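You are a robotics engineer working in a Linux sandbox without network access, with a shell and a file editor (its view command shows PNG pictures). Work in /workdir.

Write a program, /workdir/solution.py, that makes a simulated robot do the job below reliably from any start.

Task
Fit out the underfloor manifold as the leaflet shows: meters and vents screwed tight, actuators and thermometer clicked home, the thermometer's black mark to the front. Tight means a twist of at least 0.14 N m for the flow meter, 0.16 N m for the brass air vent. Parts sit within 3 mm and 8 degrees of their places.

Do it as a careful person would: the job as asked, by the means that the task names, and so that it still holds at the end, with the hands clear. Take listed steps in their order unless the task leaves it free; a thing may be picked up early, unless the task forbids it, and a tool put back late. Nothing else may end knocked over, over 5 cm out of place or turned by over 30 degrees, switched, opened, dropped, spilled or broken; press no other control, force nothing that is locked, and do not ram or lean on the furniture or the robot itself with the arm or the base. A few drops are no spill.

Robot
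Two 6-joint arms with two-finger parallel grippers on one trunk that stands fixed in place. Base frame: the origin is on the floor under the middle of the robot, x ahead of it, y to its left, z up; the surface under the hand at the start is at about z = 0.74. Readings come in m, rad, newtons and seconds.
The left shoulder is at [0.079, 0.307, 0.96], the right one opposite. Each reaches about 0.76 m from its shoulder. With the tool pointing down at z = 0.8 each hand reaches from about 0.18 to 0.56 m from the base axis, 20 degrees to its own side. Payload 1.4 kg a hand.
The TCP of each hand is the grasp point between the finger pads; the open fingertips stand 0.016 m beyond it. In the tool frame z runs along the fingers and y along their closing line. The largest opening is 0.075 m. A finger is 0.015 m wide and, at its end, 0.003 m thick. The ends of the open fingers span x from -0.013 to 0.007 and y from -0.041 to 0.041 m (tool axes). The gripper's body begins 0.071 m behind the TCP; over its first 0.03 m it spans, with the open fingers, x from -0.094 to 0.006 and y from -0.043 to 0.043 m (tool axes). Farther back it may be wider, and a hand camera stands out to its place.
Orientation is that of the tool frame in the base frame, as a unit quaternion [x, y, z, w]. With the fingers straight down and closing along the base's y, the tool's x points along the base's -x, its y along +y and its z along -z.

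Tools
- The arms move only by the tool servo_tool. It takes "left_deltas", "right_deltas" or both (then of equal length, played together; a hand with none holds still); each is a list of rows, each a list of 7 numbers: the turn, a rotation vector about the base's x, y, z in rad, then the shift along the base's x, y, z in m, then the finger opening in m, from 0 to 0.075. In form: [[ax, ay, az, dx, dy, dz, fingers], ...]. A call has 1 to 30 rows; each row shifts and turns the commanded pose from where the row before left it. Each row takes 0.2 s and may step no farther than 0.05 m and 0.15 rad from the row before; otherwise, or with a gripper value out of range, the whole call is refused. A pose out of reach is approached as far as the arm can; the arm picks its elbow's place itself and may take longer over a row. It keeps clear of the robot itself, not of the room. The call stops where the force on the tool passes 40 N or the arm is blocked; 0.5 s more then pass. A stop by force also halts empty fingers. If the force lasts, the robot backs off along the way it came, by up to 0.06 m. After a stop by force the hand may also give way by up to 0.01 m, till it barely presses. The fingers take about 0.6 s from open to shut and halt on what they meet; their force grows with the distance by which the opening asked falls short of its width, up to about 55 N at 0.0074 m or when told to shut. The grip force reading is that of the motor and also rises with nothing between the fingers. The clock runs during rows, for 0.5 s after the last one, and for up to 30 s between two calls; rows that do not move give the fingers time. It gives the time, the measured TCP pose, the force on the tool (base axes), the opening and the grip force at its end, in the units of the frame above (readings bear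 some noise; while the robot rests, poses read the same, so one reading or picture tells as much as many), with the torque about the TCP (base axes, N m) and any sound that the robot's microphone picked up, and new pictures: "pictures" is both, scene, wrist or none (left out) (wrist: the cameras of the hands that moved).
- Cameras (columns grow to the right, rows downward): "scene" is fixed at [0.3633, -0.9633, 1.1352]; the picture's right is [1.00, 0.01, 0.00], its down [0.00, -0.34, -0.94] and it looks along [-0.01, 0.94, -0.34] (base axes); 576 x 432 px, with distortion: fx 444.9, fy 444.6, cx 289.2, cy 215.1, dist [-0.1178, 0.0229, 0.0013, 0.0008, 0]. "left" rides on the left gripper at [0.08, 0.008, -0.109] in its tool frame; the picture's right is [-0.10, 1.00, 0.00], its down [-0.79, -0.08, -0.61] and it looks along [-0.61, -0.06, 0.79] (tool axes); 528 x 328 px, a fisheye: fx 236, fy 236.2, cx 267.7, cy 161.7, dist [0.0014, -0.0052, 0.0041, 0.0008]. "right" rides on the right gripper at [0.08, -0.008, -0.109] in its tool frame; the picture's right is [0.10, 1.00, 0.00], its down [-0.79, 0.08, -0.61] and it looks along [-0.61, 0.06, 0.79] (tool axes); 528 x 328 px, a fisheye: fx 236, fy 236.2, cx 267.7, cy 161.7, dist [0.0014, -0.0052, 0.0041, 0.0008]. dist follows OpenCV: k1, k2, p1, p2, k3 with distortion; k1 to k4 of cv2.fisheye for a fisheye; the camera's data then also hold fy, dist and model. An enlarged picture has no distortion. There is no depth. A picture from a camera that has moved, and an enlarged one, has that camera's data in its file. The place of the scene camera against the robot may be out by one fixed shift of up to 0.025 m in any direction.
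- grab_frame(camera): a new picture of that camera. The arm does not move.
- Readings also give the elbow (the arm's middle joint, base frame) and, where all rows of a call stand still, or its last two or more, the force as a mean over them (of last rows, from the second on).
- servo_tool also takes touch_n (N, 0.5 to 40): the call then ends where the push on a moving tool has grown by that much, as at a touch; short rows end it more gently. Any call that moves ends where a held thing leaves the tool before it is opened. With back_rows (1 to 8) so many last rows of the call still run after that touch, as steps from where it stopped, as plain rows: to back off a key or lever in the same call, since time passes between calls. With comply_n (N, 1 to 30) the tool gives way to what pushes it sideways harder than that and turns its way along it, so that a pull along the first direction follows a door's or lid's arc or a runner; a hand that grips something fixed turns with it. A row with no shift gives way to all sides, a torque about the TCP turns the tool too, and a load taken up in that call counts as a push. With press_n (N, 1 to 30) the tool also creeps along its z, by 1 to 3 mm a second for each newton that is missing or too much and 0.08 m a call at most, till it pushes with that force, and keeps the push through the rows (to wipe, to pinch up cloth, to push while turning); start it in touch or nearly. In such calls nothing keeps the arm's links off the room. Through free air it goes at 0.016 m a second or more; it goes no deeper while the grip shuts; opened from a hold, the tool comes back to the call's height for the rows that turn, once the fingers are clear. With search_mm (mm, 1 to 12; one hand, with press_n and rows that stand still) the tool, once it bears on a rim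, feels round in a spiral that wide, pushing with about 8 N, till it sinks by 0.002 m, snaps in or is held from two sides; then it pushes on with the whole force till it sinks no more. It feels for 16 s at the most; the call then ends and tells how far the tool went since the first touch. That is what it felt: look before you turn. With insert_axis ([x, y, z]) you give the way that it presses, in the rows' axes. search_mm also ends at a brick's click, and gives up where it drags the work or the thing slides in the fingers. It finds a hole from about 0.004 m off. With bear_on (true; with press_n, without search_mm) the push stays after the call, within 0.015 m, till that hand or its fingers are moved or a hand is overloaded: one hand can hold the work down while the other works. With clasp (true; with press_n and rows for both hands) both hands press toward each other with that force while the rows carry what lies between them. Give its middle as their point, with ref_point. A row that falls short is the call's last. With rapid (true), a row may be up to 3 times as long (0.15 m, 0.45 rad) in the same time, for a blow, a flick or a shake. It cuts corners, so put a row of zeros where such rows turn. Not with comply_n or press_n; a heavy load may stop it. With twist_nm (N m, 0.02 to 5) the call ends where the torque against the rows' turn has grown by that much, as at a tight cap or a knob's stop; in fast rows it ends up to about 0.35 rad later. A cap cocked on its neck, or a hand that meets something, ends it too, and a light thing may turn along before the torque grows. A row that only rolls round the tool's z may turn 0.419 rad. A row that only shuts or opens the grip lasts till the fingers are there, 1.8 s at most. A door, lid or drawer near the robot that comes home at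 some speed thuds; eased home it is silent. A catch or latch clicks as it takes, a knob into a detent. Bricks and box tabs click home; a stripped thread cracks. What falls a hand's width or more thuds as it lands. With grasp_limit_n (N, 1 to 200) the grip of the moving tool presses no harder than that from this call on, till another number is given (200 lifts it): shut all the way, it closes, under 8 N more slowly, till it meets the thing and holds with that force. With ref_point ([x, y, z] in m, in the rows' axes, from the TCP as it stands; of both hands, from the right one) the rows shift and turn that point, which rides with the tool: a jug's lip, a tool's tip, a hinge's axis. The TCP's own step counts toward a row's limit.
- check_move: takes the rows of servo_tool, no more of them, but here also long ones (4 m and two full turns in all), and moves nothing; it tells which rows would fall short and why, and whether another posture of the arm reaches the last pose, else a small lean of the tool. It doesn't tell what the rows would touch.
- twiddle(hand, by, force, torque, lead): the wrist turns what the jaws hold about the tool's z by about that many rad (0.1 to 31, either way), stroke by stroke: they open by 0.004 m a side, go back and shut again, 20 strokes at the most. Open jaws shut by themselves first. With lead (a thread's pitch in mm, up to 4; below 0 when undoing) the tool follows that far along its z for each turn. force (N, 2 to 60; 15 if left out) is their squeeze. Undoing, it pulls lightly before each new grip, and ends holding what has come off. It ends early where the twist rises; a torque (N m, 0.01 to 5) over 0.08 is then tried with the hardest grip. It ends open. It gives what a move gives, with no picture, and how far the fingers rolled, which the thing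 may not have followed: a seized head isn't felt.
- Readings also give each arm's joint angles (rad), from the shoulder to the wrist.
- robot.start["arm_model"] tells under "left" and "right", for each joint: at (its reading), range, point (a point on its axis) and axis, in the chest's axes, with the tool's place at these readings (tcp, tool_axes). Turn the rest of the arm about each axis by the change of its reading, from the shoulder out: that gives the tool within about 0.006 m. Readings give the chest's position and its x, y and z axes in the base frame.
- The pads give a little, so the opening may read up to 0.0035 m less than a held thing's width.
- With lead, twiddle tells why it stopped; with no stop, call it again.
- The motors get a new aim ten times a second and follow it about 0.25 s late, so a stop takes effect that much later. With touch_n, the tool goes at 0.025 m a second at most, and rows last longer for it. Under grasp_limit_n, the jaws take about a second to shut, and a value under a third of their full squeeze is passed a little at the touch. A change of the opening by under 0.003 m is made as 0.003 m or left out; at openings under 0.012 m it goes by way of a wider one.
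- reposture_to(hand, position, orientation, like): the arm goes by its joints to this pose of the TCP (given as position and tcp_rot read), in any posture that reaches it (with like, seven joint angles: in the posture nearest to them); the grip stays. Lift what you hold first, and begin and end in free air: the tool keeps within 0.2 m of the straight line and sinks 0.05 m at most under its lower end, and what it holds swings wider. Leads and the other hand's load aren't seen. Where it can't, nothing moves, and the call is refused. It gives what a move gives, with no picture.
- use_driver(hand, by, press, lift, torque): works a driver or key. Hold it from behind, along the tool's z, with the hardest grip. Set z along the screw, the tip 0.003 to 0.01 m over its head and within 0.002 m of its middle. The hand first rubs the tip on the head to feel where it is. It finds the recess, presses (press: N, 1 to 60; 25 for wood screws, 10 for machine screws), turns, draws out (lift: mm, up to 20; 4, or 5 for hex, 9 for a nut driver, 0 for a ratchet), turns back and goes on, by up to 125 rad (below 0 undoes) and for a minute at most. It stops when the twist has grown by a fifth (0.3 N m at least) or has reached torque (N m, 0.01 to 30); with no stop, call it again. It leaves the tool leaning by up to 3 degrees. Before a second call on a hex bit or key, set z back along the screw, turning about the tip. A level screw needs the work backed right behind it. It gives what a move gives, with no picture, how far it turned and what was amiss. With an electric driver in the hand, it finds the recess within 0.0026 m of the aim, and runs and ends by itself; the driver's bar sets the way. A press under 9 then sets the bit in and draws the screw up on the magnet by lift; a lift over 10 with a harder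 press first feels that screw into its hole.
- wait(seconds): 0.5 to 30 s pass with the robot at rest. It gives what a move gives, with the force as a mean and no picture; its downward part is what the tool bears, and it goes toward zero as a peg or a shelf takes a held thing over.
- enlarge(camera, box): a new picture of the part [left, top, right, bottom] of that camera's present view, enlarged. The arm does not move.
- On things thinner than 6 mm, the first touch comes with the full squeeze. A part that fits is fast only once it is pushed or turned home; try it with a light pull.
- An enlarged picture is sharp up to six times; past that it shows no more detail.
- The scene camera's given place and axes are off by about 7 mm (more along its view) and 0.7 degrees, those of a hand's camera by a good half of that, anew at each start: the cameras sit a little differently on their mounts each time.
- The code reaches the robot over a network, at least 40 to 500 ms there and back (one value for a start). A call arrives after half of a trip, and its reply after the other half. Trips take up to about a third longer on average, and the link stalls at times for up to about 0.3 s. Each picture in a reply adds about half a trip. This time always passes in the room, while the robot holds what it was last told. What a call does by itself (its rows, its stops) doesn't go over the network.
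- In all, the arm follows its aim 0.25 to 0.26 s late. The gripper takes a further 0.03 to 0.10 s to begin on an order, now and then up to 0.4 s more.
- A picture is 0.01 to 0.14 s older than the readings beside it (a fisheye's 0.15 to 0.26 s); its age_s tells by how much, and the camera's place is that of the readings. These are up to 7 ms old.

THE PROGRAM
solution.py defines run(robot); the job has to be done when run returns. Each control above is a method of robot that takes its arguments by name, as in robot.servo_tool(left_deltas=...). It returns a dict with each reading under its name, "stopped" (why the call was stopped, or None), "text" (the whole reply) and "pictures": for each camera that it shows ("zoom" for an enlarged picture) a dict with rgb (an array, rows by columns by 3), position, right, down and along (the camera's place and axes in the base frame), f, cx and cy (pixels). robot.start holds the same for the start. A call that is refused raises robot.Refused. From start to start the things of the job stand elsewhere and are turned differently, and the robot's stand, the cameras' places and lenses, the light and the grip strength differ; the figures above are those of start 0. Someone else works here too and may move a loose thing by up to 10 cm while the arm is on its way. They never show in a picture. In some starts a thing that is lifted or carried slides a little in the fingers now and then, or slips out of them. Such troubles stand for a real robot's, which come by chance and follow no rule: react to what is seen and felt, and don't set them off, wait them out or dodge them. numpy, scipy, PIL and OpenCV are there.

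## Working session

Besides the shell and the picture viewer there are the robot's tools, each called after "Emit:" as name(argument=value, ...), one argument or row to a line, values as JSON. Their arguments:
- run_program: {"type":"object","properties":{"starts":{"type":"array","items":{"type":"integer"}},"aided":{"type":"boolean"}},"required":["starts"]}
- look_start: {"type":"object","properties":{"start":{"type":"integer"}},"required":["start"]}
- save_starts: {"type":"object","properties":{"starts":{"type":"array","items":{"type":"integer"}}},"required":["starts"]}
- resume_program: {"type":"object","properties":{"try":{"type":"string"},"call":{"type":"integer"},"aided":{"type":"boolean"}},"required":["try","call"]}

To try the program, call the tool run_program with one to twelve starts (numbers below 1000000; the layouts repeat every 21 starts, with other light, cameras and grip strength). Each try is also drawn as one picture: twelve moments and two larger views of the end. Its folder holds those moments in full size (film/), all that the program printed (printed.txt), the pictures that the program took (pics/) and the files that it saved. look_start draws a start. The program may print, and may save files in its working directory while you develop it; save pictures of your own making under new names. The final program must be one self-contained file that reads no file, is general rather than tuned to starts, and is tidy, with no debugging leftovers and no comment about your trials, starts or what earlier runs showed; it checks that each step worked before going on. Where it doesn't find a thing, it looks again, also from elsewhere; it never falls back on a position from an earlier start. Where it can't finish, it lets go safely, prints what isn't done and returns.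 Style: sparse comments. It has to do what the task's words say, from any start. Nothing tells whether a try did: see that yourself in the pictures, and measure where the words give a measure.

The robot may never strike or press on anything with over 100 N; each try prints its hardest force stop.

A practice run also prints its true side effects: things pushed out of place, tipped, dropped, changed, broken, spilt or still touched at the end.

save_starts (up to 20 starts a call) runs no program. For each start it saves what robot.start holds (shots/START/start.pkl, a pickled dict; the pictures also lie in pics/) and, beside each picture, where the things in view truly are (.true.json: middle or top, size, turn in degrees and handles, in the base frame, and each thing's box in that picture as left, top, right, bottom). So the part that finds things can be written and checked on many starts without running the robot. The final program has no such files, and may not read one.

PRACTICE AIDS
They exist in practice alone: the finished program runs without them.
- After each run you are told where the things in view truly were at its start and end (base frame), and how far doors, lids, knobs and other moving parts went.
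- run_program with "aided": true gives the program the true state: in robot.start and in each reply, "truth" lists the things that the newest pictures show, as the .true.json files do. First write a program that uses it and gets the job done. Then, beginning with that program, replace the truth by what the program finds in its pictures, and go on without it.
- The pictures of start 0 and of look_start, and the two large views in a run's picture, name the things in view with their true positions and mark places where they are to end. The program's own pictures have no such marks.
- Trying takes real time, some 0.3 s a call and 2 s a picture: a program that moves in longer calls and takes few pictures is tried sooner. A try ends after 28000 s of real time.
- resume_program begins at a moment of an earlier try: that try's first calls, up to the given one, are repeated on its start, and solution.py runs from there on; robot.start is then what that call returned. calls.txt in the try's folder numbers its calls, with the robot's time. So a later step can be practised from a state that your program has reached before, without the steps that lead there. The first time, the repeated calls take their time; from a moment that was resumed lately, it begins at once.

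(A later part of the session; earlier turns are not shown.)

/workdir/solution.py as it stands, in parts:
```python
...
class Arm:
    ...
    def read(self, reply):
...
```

View /workdir/runs/036_start74/film.png

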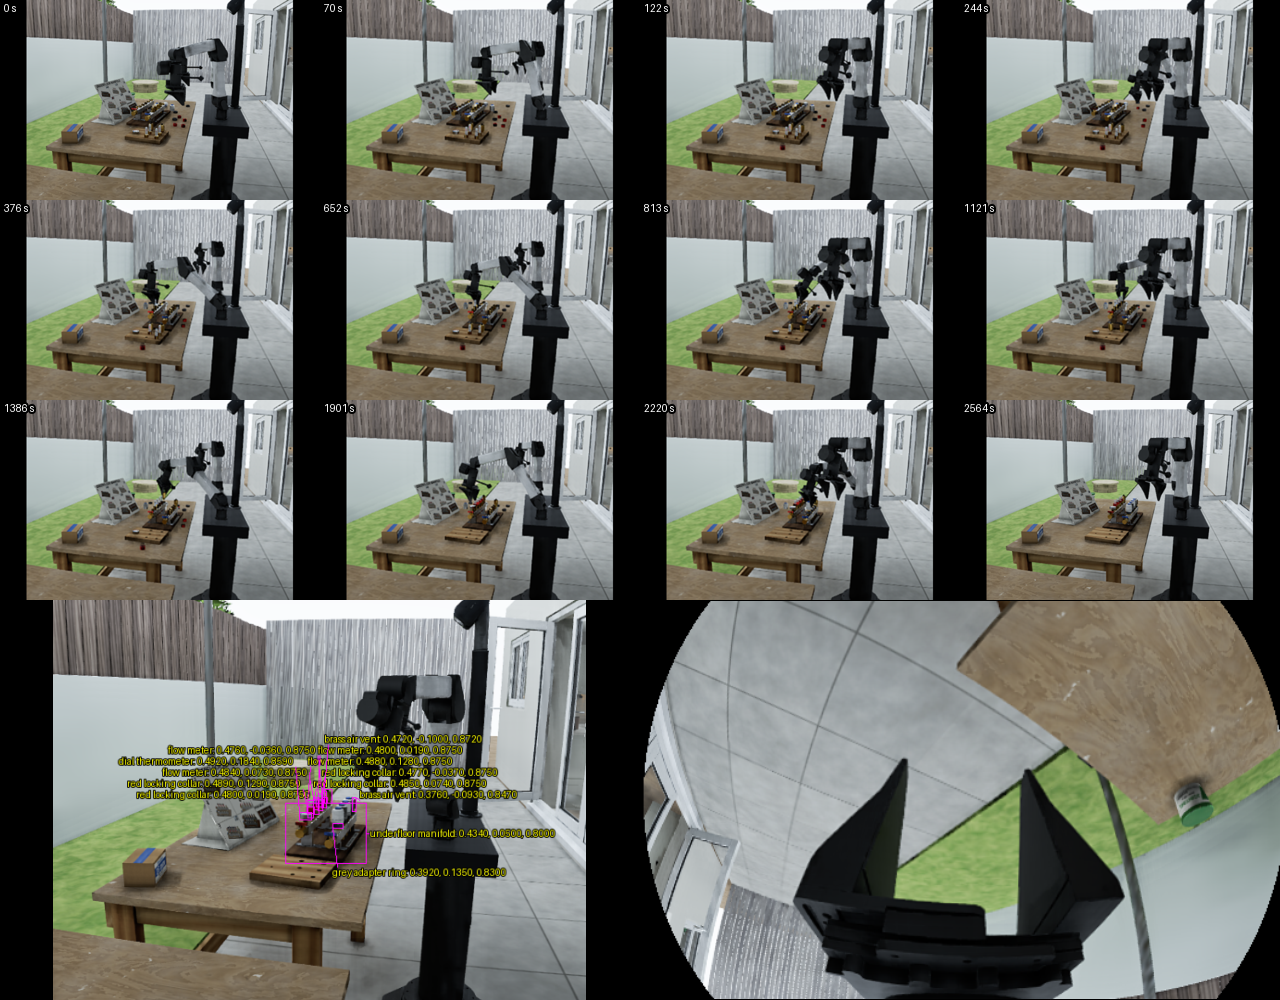

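```bash
cd /workdir && cat src/*.py > solution.py && python -m py_compile solution.py && python - <<'EOF'
import ast,re,collections
s=open('/workdir/solution.py').read();t=ast.parse(s)
words=collections.Counter(re.findall(r'[A-Za-z_]\w*',s))
names=set()
for n in ast.walk(t):
    if isinstance(n,(ast.FunctionDef,ast.ClassDef)): names.add(n.name)
    elif isinstance(n,ast.Name) and isinstance(n.ctx,ast.Store): names.add(n.id)
    elif isinstance(n,ast.Attribute) and isinstance(n.ctx,ast.Store): names.add(n.attr)
    elif isinstance(n,ast.alias): names.add(n.asname or n.name)
print('once:',[n for n in names if words[n]==1])
for f in ast.walk(t):
    if isinstance(f,ast.FunctionDef):
        loads={n.id for n in ast.walk(f) if isinstance(n,ast.Name) and isinstance(n.ctx,ast.Load)}
        un=[a.arg for a in f.args.args if a.arg not in loads and a.arg!='self']+[n.id for n in ast.walk(f) if isinstance(n,ast.Name) and isinstance(n.ctx,ast.Store) and n.id not in loads and n.id!='_']
        if un: print(f.name,un)
print(max(map(len,s.split('\n'))),len(s.split('\n')))
EOF
grep -n "#" solution.py | grep -v "# -----" | cut -c1-190; grep -n "open(\|truth\|pickle\|print(\|import " solution.py
```

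```text
once: []
146 2352
399:# Sections of a finger along the tool's z: its back edge and its thickness.
435:# A finger's outline as its camera sees it: outer edge, tip and inner edge.
638:TRUST = 0.15  # the errors of neighbouring edge points are far from independent
981:        self.upset = set()  # kinds of which a part has fallen, been laid down or gone missing
1720:            first = np.argmax(clear[:4] > 3 * MM)  # at the end of its reach, it drags the part by its top
1972:    BEARING = 3.5 * MM  # so far ahead of the tool, the command makes it press with a few newtons
1973:    RUN_DOWN = {METER: 40, VENT: 23}  # grips that slip before a thread can strip
1974:    TIGHT = 0.33, 0.27, 0.23  # twists to reach with each new grip; they include 0.05 N m of the wrist's friction
2143:        slack = (6 if part.shape in (COLLAR, RING) else 1.5) * MM  # a sleeve slides down the last bit by itself
2:import copy
3:import itertools
4:import re
5:from dataclasses import dataclass, replace
6:from functools import cached_property, lru_cache
8:import cv2
9:import numpy as np
10:from scipy.spatial.transform import Rotation
2325:                print(f"Setback: {trouble}.")
2351:    print("Not done: " + ", ".join(left) + "." if left else "The manifold is fitted out.")
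```

```bash
cd /workdir && cat src/30_vision.py src/35_finding.py | cut -c1-180
```

```text
# ---------------------------------------------------------------- pictures and model fitting

def camera_pose(data):
    return pose(data["position"], rot(unrot(np.array([data[k] for k in ("right", "down", "along")]).T)))


class Picture:
    def __init__(self, data, camera, cast=(1, 1, 1)):
        self.rgb, self.camera, self.cast = data["rgb"], camera, np.array(cast)
        self.f = np.array([data["f"], data.get("fy", data["f"])])
        self.fisheye = np.array(data["dist"]) if data.get("model") == "fisheye" else None
        self.centre = np.array([data["cx"], data["cy"]]) - 0.5 * (self.fisheye is not None)
        self.size = np.array(self.rgb.shape[1::-1])
        self.soft = 1.0 if self.fisheye is not None else 1.6
        self.border = np.ones(self.rgb.shape[:2], np.uint8)
        self.border[4:-4, 4:-4] = 0
        if self.fisheye is not None:
            rows, columns = np.indices(self.border.shape)
            self.border[np.hypot(columns - self.centre[0], rows - self.centre[1]) > 1.08 * self.f[0]] = 1
        self.blind, self.jaws, self.cache = self.border.copy(), None, {}

    @property
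    def eye(self):
        return self.camera[:3, 3]

    @cached_property
    def channels(self):
        """Brightness, yellowness and redness, with the camera's cast and exposure evened out."""
        usual = np.median(np.r_[self.rgb[::4, ::4, 1][self.blind[::4, ::4] == 0], 125])
        gain = self.cast * np.clip(125 / (usual + 1), 0.75, 1.5)
        r, g, b = cv2.split(cv2.GaussianBlur(self.rgb * gain.astype(np.float32), (0, 0), 0.65 * self.soft))
        return cv2.merge([0.3 * r + 0.59 * g + 0.11 * b, (r + g) / 2 - b, r - g])

    @cached_property
    def tints(self):
        light, yellow, red = cv2.split(self.channels)
        a, b = red / (light + 30), (yellow - red / 2) / (light + 30)
        neutral, warm = (a + b < 0.14) & (a + b > -0.3), (a + b > 0.16) & (a < 0.36) & (b < 0.32)
        pale = neutral & (light > 62)
        return {"white": neutral & (light > 90), "pale": pale, "steel": pale, "grey": neutral & (light < 135),
                "blue": a + b < -0.3, "red": (a > 0.5) & (b < 0.22), "brass": (b > 0.2) & (b > 1.6 * a) | (b > 0.32),
                "brown": warm & (light < 85) & (a > 0.17), "pine": warm & (light > 70) & (a + b > 0.37), "wood": warm & (light > 62) & (a > 0.04)}

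    def tint(self, name, grow=0):
        if (name, grow) not in self.cache:
            mask = (self.tints[name] & (self.blind == 0)).astype(np.uint8)
            self.cache[name, grow] = cv2.dilate(mask, np.ones((2 * grow + 1,) * 2, np.uint8))
        return self.cache[name, grow]

    def project(self, points):
        p = (points - self.eye) @ self.camera[:3, :3]
        if self.fisheye is None:
            return p[..., :2] / np.maximum(p[..., 2:], 1e-4) * self.f + self.centre
        r = np.maximum(norm(p[..., :2]), 1e-12)
        angle = np.arctan2(r, p[..., 2])
        bent = angle * np.polyval([*self.fisheye[::-1], 1], angle ** 2)
        return p[..., :2] * (bent / r)[..., None] * self.f + self.centre

    def at(self, image, pixels):
        p = np.clip(np.rint(pixels), 0, self.size - 1).astype(int)
        return image[p[..., 1], p[..., 0]]

    def mask_hand(self, tool, gap, margin):
        self.jaws = inv(tool), gap / 2 + MM
        finger = np.vstack([*FINGER_OUTLINE, (-70, 3, -36), (-100, 3, -44), (-60, 30, -62), (4, 28, -58), (4, 26, -46)])
        finger = finger * MM + (0, gap / 2, 0)
        palm = np.array([(-100, 60, 10), (-100, -60, 10), (0, -70, -72), (20, -60, -125), (20, 60, -125), (0, 70, -72)]) * MM
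        for corners in (finger, finger * (1, -1, 1), palm):
            rim = np.vstack([np.linspace(a, b, 6) for a, b in zip(corners, np.roll(corners, -1, 0))])
            pixels = np.clip(self.project(carry(tool, rim)), -9999, 9999).astype(np.int32)
            cv2.fillPoly(self.blind, [pixels], 1)
            cv2.polylines(self.blind, [pixels], True, 1, int(2 * margin * self.f[0] / 0.14) + 2)

    def sees(self, points, others=(), body=None):
        pixels = self.project(points)
        seen = self.at(self.blind, pixels) == 0
        if self.jaws:
            between = (np.abs(carry(self.jaws[0], points)) < (0.04, self.jaws[1], 0.045)).all(-1)
            seen |= between & (self.at(self.border, pixels) == 0)
        for other in ([body] if body else []) + [o for o in others if o is not body]:
            seen[seen] = ~other.hides(points[seen], self.eye, -0.4 * MM if other is body else 0.8 * MM)
        return seen

    def edge_distances(self):
        """Distance to the nearest edge in eighths of a pixel, for each of eight edge directions."""
        if "edges" not in self.cache:
            gx, gy = (cv2.Sobel(self.channels, cv2.CV_32F, i, 1 - i) for i in (1, 0))
            angle = np.arctan2(2 * (gx * gy).sum(2), (gx * gx - gy * gy).sum(2)) / 2
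            size = np.sqrt((gx * gx + gy * gy).sum(2)) * self.soft
            edges = cv2.Canny((size * np.cos(angle)).astype(np.int16), (size * np.sin(angle)).astype(np.int16),
                              35, 70, L2gradient=True) > 0
            self.cache["edges"] = []
            for k in range(8):
                free = np.ones(edges.shape, np.uint8)
                free[edges] = np.cos(2 * angle[edges] - k * np.pi / 4) < 0.68
                self.cache["edges"].append(cv2.convertScaleAbs(cv2.distanceTransform(free, cv2.DIST_L2, 3).clip(0, 99), alpha=8))
        return self.cache["edges"]

    def closeness(self, blur):
        if blur not in self.cache:
            bell = (120 * np.exp(-0.5 * (np.arange(256) / 8 / blur) ** 2)).astype(np.uint8)
            maps, width = [cv2.LUT(d, bell) for d in self.edge_distances()], int(10 * blur) | 1
            maps = [cv2.addWeighted(m, 1, cv2.blur(m, (width, width)), -0.6, 0, dtype=cv2.CV_8S) for m in maps]
            self.cache[blur] = np.array(maps) * (self.blind == 0)
        return self.cache[blur]

    def edge_offsets(self, pixels, normals, stripes, reach):
        """Places and weights of the strongest edges (or dark stripes) along each normal."""
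        steps = span(reach + 1, 0.5)
        along = normals[:, ::-1] * (1, -1)
        profile = 0
        for k in (-1, 0, 1):
            p = ((pixels + k * along)[:, None] + steps[:, None] * normals[:, None]).astype(np.float32)
            profile = profile + cv2.remap(self.channels, p[..., 0], p[..., 1], cv2.INTER_CUBIC,
                                          borderMode=cv2.BORDER_REPLICATE) / 3
        strength = norm(np.gradient(profile, 0.5, axis=1))
        grey = np.pad(profile[stripes, :, 0], ((0, 0), (5, 5)), "edge")
        strength[stripes] = (grey[:, :-10] + grey[:, 10:]) / 2 - grey[:, 5:-5]
        a, b, c = strength[:, :-2], strength[:, 1:-1], strength[:, 2:]
        peaks = np.where((b > a) & (b >= c) & (b > 2.5), b, 0)
        places = steps[1:-1] + np.clip(0.25 * (a - c) / np.minimum(a - 2 * b + c, -1e-6), -1, 1)
        best = np.argsort(-peaks, 1)[:, :4]
        peaks = np.take_along_axis(peaks, best, 1)
        return np.take_along_axis(places, best, 1), peaks / (peaks + 8 / self.soft)


def seen_edges(body, picture, others):
    """Points, tangent steps and stripe flags of the body's edges that the picture should show."""
    rows = body.shape.edges_from(carry(inv(body.pose), picture.eye))
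    points = carry(body.pose, rows[:, :3])
    seen = picture.sees(points, others, body)
    return points[seen], rows[seen, 3:6] @ body.pose[:3, :3].T, rows[seen, 6] > 0


def match_scores(body, picture, others, poses, blur, most=150):
    """How well the body's edges lie on the picture's at each of the poses, which are near its own."""
    points, steps, _ = seen_edges(body, picture, others)
    if len(points) < 10:
        return np.zeros(len(poses))
    lengths = np.cumsum(np.minimum(norm(picture.project(points + steps) - picture.project(points)), 3 * blur))
    chosen = np.unique(np.searchsorted(lengths, np.linspace(0, lengths[-1], most, endpoint=False)))
    points, steps = points[chosen], steps[chosen]
    way = np.rint(heading(picture.project(points + 0.1 * steps) - picture.project(points)) / (np.pi / 8) + 4).astype(int) % 8
    p = np.clip(np.rint(picture.project(carry(poses @ inv(body.pose), points))), 0, picture.size - 1).astype(int)
    return picture.closeness(blur)[way, p[..., 1], p[..., 0]].mean(1) / 120


TRUST = 0.15  # the errors of neighbouring edge points are far from independent


@dataclass(eq=False)
class Fit:
    pose: np.ndarray
    score: float = 0.0
    count: int = 0
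    information: np.ndarray = None
    pull: np.ndarray = None
    surprise: float = 0.0
    colour: float = 0.0


def edge_terms(body, picture, others, width):
    points, steps, stripes = seen_edges(body, picture, others)
    if len(points) < 3:
        return None
    pixels = picture.project(points)
    slopes = np.stack([picture.project(points + 1e-5 * axis) - pixels for axis in (X, Y, Z)], 2) / 1e-5
    along = (slopes @ steps[..., None])[..., 0]
    normals = unit(along)[:, ::-1] * (1, -1)
    gradient = (normals[:, None] @ slopes)[:, 0]
    places, weights = picture.edge_offsets(pixels, normals, stripes, 2.5 * width)
    jacobian = np.c_[np.cross(points - body.pose[:3, 3], gradient), gradient]
    return jacobian / width, places / width, weights, np.minimum(1, norm(along) / 3)


def fit(body, pictures, others, spread, start=None, widths=(2.5, 1.6, 1.1, 0.8)):
    """Pulls the body's edges onto the pictures'. The columns of spread are the twists by which its pose may be off."""
    trial = Body(body.shape, body.pose if start is None else start)
    others = [o for o in others if o is not body]
    prior = np.linalg.inv(spread @ spread.T + 1e-10 * np.eye(6))
    for width in widths:
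        terms = [t for t in (edge_terms(trial, p, others, width * p.soft) for p in pictures) if t]
        if not terms:
            return Fit(trial.pose)
        J, places, strengths, shares = (np.concatenate(t) for t in zip(*terms))
        off, step, each = twist_between(body.pose, trial.pose), np.zeros(6), np.arange(len(J))
        for _ in range(8):
            misses = places - (J @ step)[:, None]
            weights = strengths * np.exp(-0.5 * misses ** 2)
            best = weights.argmax(1)
            weights = weights[each, best] * shares
            information, pull = (J.T * weights) @ J, (J.T * weights) @ misses[each, best]
            change = np.linalg.solve(TRUST * information + prior, TRUST * pull - prior @ (off + step))
            step += change
        trial.pose = nudged(trial.pose, step)
    return Fit(trial.pose, weights.sum() / shares.sum(), int(shares.sum()), TRUST * information,
               TRUST * (pull - information @ change), (off + step) @ prior @ (off + step))


def search(body, pictures, others, spread, starts=3, count=1500):
    """Like fit, where the pose may be off by many pixels: samples poses, coarse to fine, and fits the best few."""
    picture, random = pictures[0], np.random.default_rng(0)
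    points = seen_edges(body, picture, others)[0]
    if len(points) < 10:
        return Fit(body.pose)
    moves = (picture.project(carry(nudged(body.pose, 0.01 * spread.T), points)) - picture.project(points)) / 0.01
    ways, sizes, _ = np.linalg.svd(moves.reshape(len(moves), -1) / np.sqrt(len(points)), full_matrices=False)
    ways, sizes = ways.T @ spread.T, sizes + 1e-6
    samples = random.normal(0, 1.3, (2 * count, len(sizes)))
    blurs = [b for b in (9, 6, 4, 2.5) if np.prod(np.maximum(1, 3.5 * sizes / b)) > count / 4]
    for blur in blurs + [2.5, 1.5]:
        scores = match_scores(body, picture, others, nudged(body.pose, samples @ ways), blur)
        order, best = np.argsort(0.002 * norm(samples) ** 2 - scores)[:400], []
        while len(order) and len(best) < 20:
            best.append(samples[order[0]])
            order = order[norm((samples[order] - best[-1]) * sizes) > 1.5 * blur]
        samples = np.repeat(best, count // len(best), 0)
        samples = np.r_[best, samples + random.normal(0, np.minimum(0.6, 0.6 * blur / sizes), samples.shape)]
    trials = [fit(body, pictures, others, spread, nudged(body.pose, z @ ways)) for z in [0 * sizes] + best[:starts]]
    return max(trials, key=lambda trial: trial.score - 0.002 * trial.surprise)


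def leeway(turn=(0, 0, 0), shift=(0, 0, 0), axes=np.eye(3)):
    """A spread for fit, from degrees about and millimetres along the given axes."""
    return np.kron(np.eye(2), axes) * np.r_[np.multiply(turn, DEG), np.multiply(shift, MM)]


RIGID = leeway()


# ---------------------------------------------------------------- finding things by colour and outline

SPINS = pose(R=about(Z, np.arange(24) * 15 * DEG))


def workspace(step):
    return grid(np.arange(0.17, 0.82, step), span(0.68, step), [TABLE])


def colour_cast(data, tool, gap):
    """Gains that give the table top its usual colour."""
    picture = Picture(data, camera_pose(data))
    picture.mask_hand(tool, gap, 8 * MM)
    points = grid(np.arange(0.32, 0.7, 0.01), span(0.5, 0.01), [TABLE])
    colours = picture.at(picture.rgb, picture.project(points[picture.sees(points)])) + 1.0
    if len(colours) < 50:
        return np.ones(3)
    return np.exp(np.clip((0.16, 0, -0.22) - np.median(np.log(colours / colours[:, 1:2]), 0), -0.15, 0.15))


def tint_scores(body, picture, others, poses, grow, steel=True):
    """The share of the body's surface that has its proper colour, at each of the poses. Steel mirrors the table unless it faces up."""
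    points = carry(body.pose, body.shape.skin)
    facing = ~np.any([b.hides(points, picture.eye, -0.4 * MM) for b in (body, *others)], 0)
    if "steel" in body.shape.tints:
        facing &= (body.shape.tints != "steel") | steel & (body.distance(points + 2 * MM * Z, 1) > 1.3 * MM)
    pixels, tints = picture.project(carry(poses, body.shape.skin[facing])), body.shape.tints[facing]
    free = picture.at(picture.blind, pixels) == 0
    hits = sum((picture.at(picture.tint(t, grow), pixels[..., tints == t, :]) * free[..., tints == t]).sum(-1) for t in set(tints))
    return hits / np.maximum(free.sum(-1), 0.6 * len(tints) + 1)


def dial_turns(body, picture, others, grow):
    """The thermometer's poses about its axis, first those that best match the coloured arcs."""
    poses = body.pose @ SPINS
    return poses[np.argsort(-tint_scores(body, picture, others, poses, grow, steel=False))]


def suspects(shape, picture, others, spots):
    """Those of the spots where the picture shows a patch of the shape's colour and size that no known body explains."""
    def share(tint, points):
        pixels = picture.project(spots[:, None] + points)
        return picture.at(picture.tint(tint), pixels).sum(1) / np.maximum((picture.at(picture.blind, pixels) == 0).sum(1), 11)

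    up, core, halo = Z * shape.radius, circle(0.7 * shape.radius, 16), circle(2.4 * shape.radius, 16)
    spots = spots[(norm(spots - picture.eye) < 0.62) & (picture.at(picture.tint(shape.tint, 8), picture.project(spots + up)) > 0)]
    inside, outside = share(shape.tint, up + core), share(shape.tint, up + halo)
    if shape.tint == "white":
        inside += share("blue", up + core)
    if shape is THERMOMETER:
        inside = 0.3 * inside + 0.8 * share(shape.tint, up + 0.6 * core)
    order = np.argsort(outside - inside)
    spots = spots[order[((inside > 0.7) & (outside < 0.35) & (share("wood", up + halo) + share("brown", up + halo) > 0.3))[order]]]
    for other in others:
        spots = spots[~other.hides(spots + up, picture.eye, 3 * MM)]
    found = []
    while len(spots):
        found.append(spots[0])
        spots = spots[norm(spots - spots[0]) > 2.2 * shape.radius]
    return found


def expanses(shape, picture):
    """The spots round which the picture shows most of a large shape's colour."""
    spots, around = workspace(0.015), np.r_[circle(0.3 * shape.size, 8), circle(0.6 * shape.size, 8)] + 0.02 * Z
    return spots[np.argsort(-picture.at(picture.tint(shape.tint, 2), picture.project(spots[:, None] + around)).mean(1))[:500]]


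def edge_on(body, picture):
    """A disc seen from its edge looks like a piece of any strip."""
    return body.shape in (THERMOMETER, RING) and abs(body.pose[:3, 2] @ unit(body.middle - picture.eye)) < 0.22


def spill(body, picture):
    """The share of a band round the body's outline that has the body's own colour."""
    hull = cv2.convexHull(picture.project(carry(body.pose, body.shape.edges[:, :3])).astype(np.int32))
    band, width = np.zeros_like(picture.blind), int(4 * MM * picture.f[0] / norm(body.middle - picture.eye)) + 1
    cv2.polylines(band, [hull], True, 1, 3 * width)
    cv2.polylines(band, [hull], True, 0, width)
    cv2.fillPoly(band, [hull], 0)
    return picture.tint(body.shape.tint)[band > picture.blind].sum() / ((band > picture.blind).sum() + 1)


def likely_fits(shape, picture, others, spots, tilts, count, play):
    """A few fits of the shape resting at or near one of the spots."""
    blur, trials = 4 if picture.fisheye is not None else 6, []
    for tilt in tilts:
        turns = 48 if shape.size > 0.1 else 18 if 0 < tilt < np.pi else 1
        for yaw in np.arange(turns) * 2 * np.pi / turns:
            poses = shifted(shape.resting(tilt, yaw), spots)
            colour = tint_scores(Body(shape, poses.mean(0)), picture, (), poses, 2)
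            best = np.argsort(-colour)[:40]
            scores = colour[best].clip(0, shape.plain) + match_scores(Body(shape, poses[best[0]]), picture, others, poses[best], blur)
            body = Body(shape, poses[best[scores.argmax()]])
            trials.append((scores.max() + 0.1 * (turns == 1) - edge_on(body, picture), body))
    for _, body in sorted(trials, key=lambda trial: -trial[0])[:count]:
        if shape is THERMOMETER:
            body.pose = dial_turns(body, picture, others, 5)[0]
        depth = np.r_[0, 0, 0, 0.03 * (body.middle - picture.eye)]
        result = search(body, [picture], others, np.c_[leeway(play, [3 + 25 * shape.size] * 3), depth], starts=1, count=600)
        body.pose = result.pose
        result.colour = tint_scores(body, picture, others, body.pose, 1)
        result.score *= not edge_on(body, picture)
        yield result


def hunt(shape, picture, others, spots, tilts=(0,)):
    results = likely_fits(shape, picture, others, spots, tilts, 3, (2.5, 2.5, 5))
    return max(results, key=lambda result: result.score + 0.5 * min(result.colour, shape.plain))


def plausible(shape, picture, result):
    body = Body(shape, result.pose)
    return (result.score > (0.42 if body.upright else 0.49) and result.count >= (70 if shape is THERMOMETER else 30)
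            and result.colour >= 0.7 and not (shape in (THERMOMETER, RING) and spill(body, picture) > 0.3))


def rummage(shape, picture, others, spots):
    """A convincing fit, if there is one, of a part that has fallen and may lean on something."""
    def merit(result):
        return (result.count >= 60) * (result.score + 0.25 * min(result.colour, 0.8) - 0.5 * spill(Body(shape, result.pose), picture))

    leaning = np.array((35, 65) if shape in (COLLAR, RING) else (70, 120)) * DEG
    best = max(likely_fits(shape, picture, others, spots, np.r_[shape.tilts, leaning], 8, (7, 7, 7)), key=merit)
    return best if merit(best) > 0.68 else None
```

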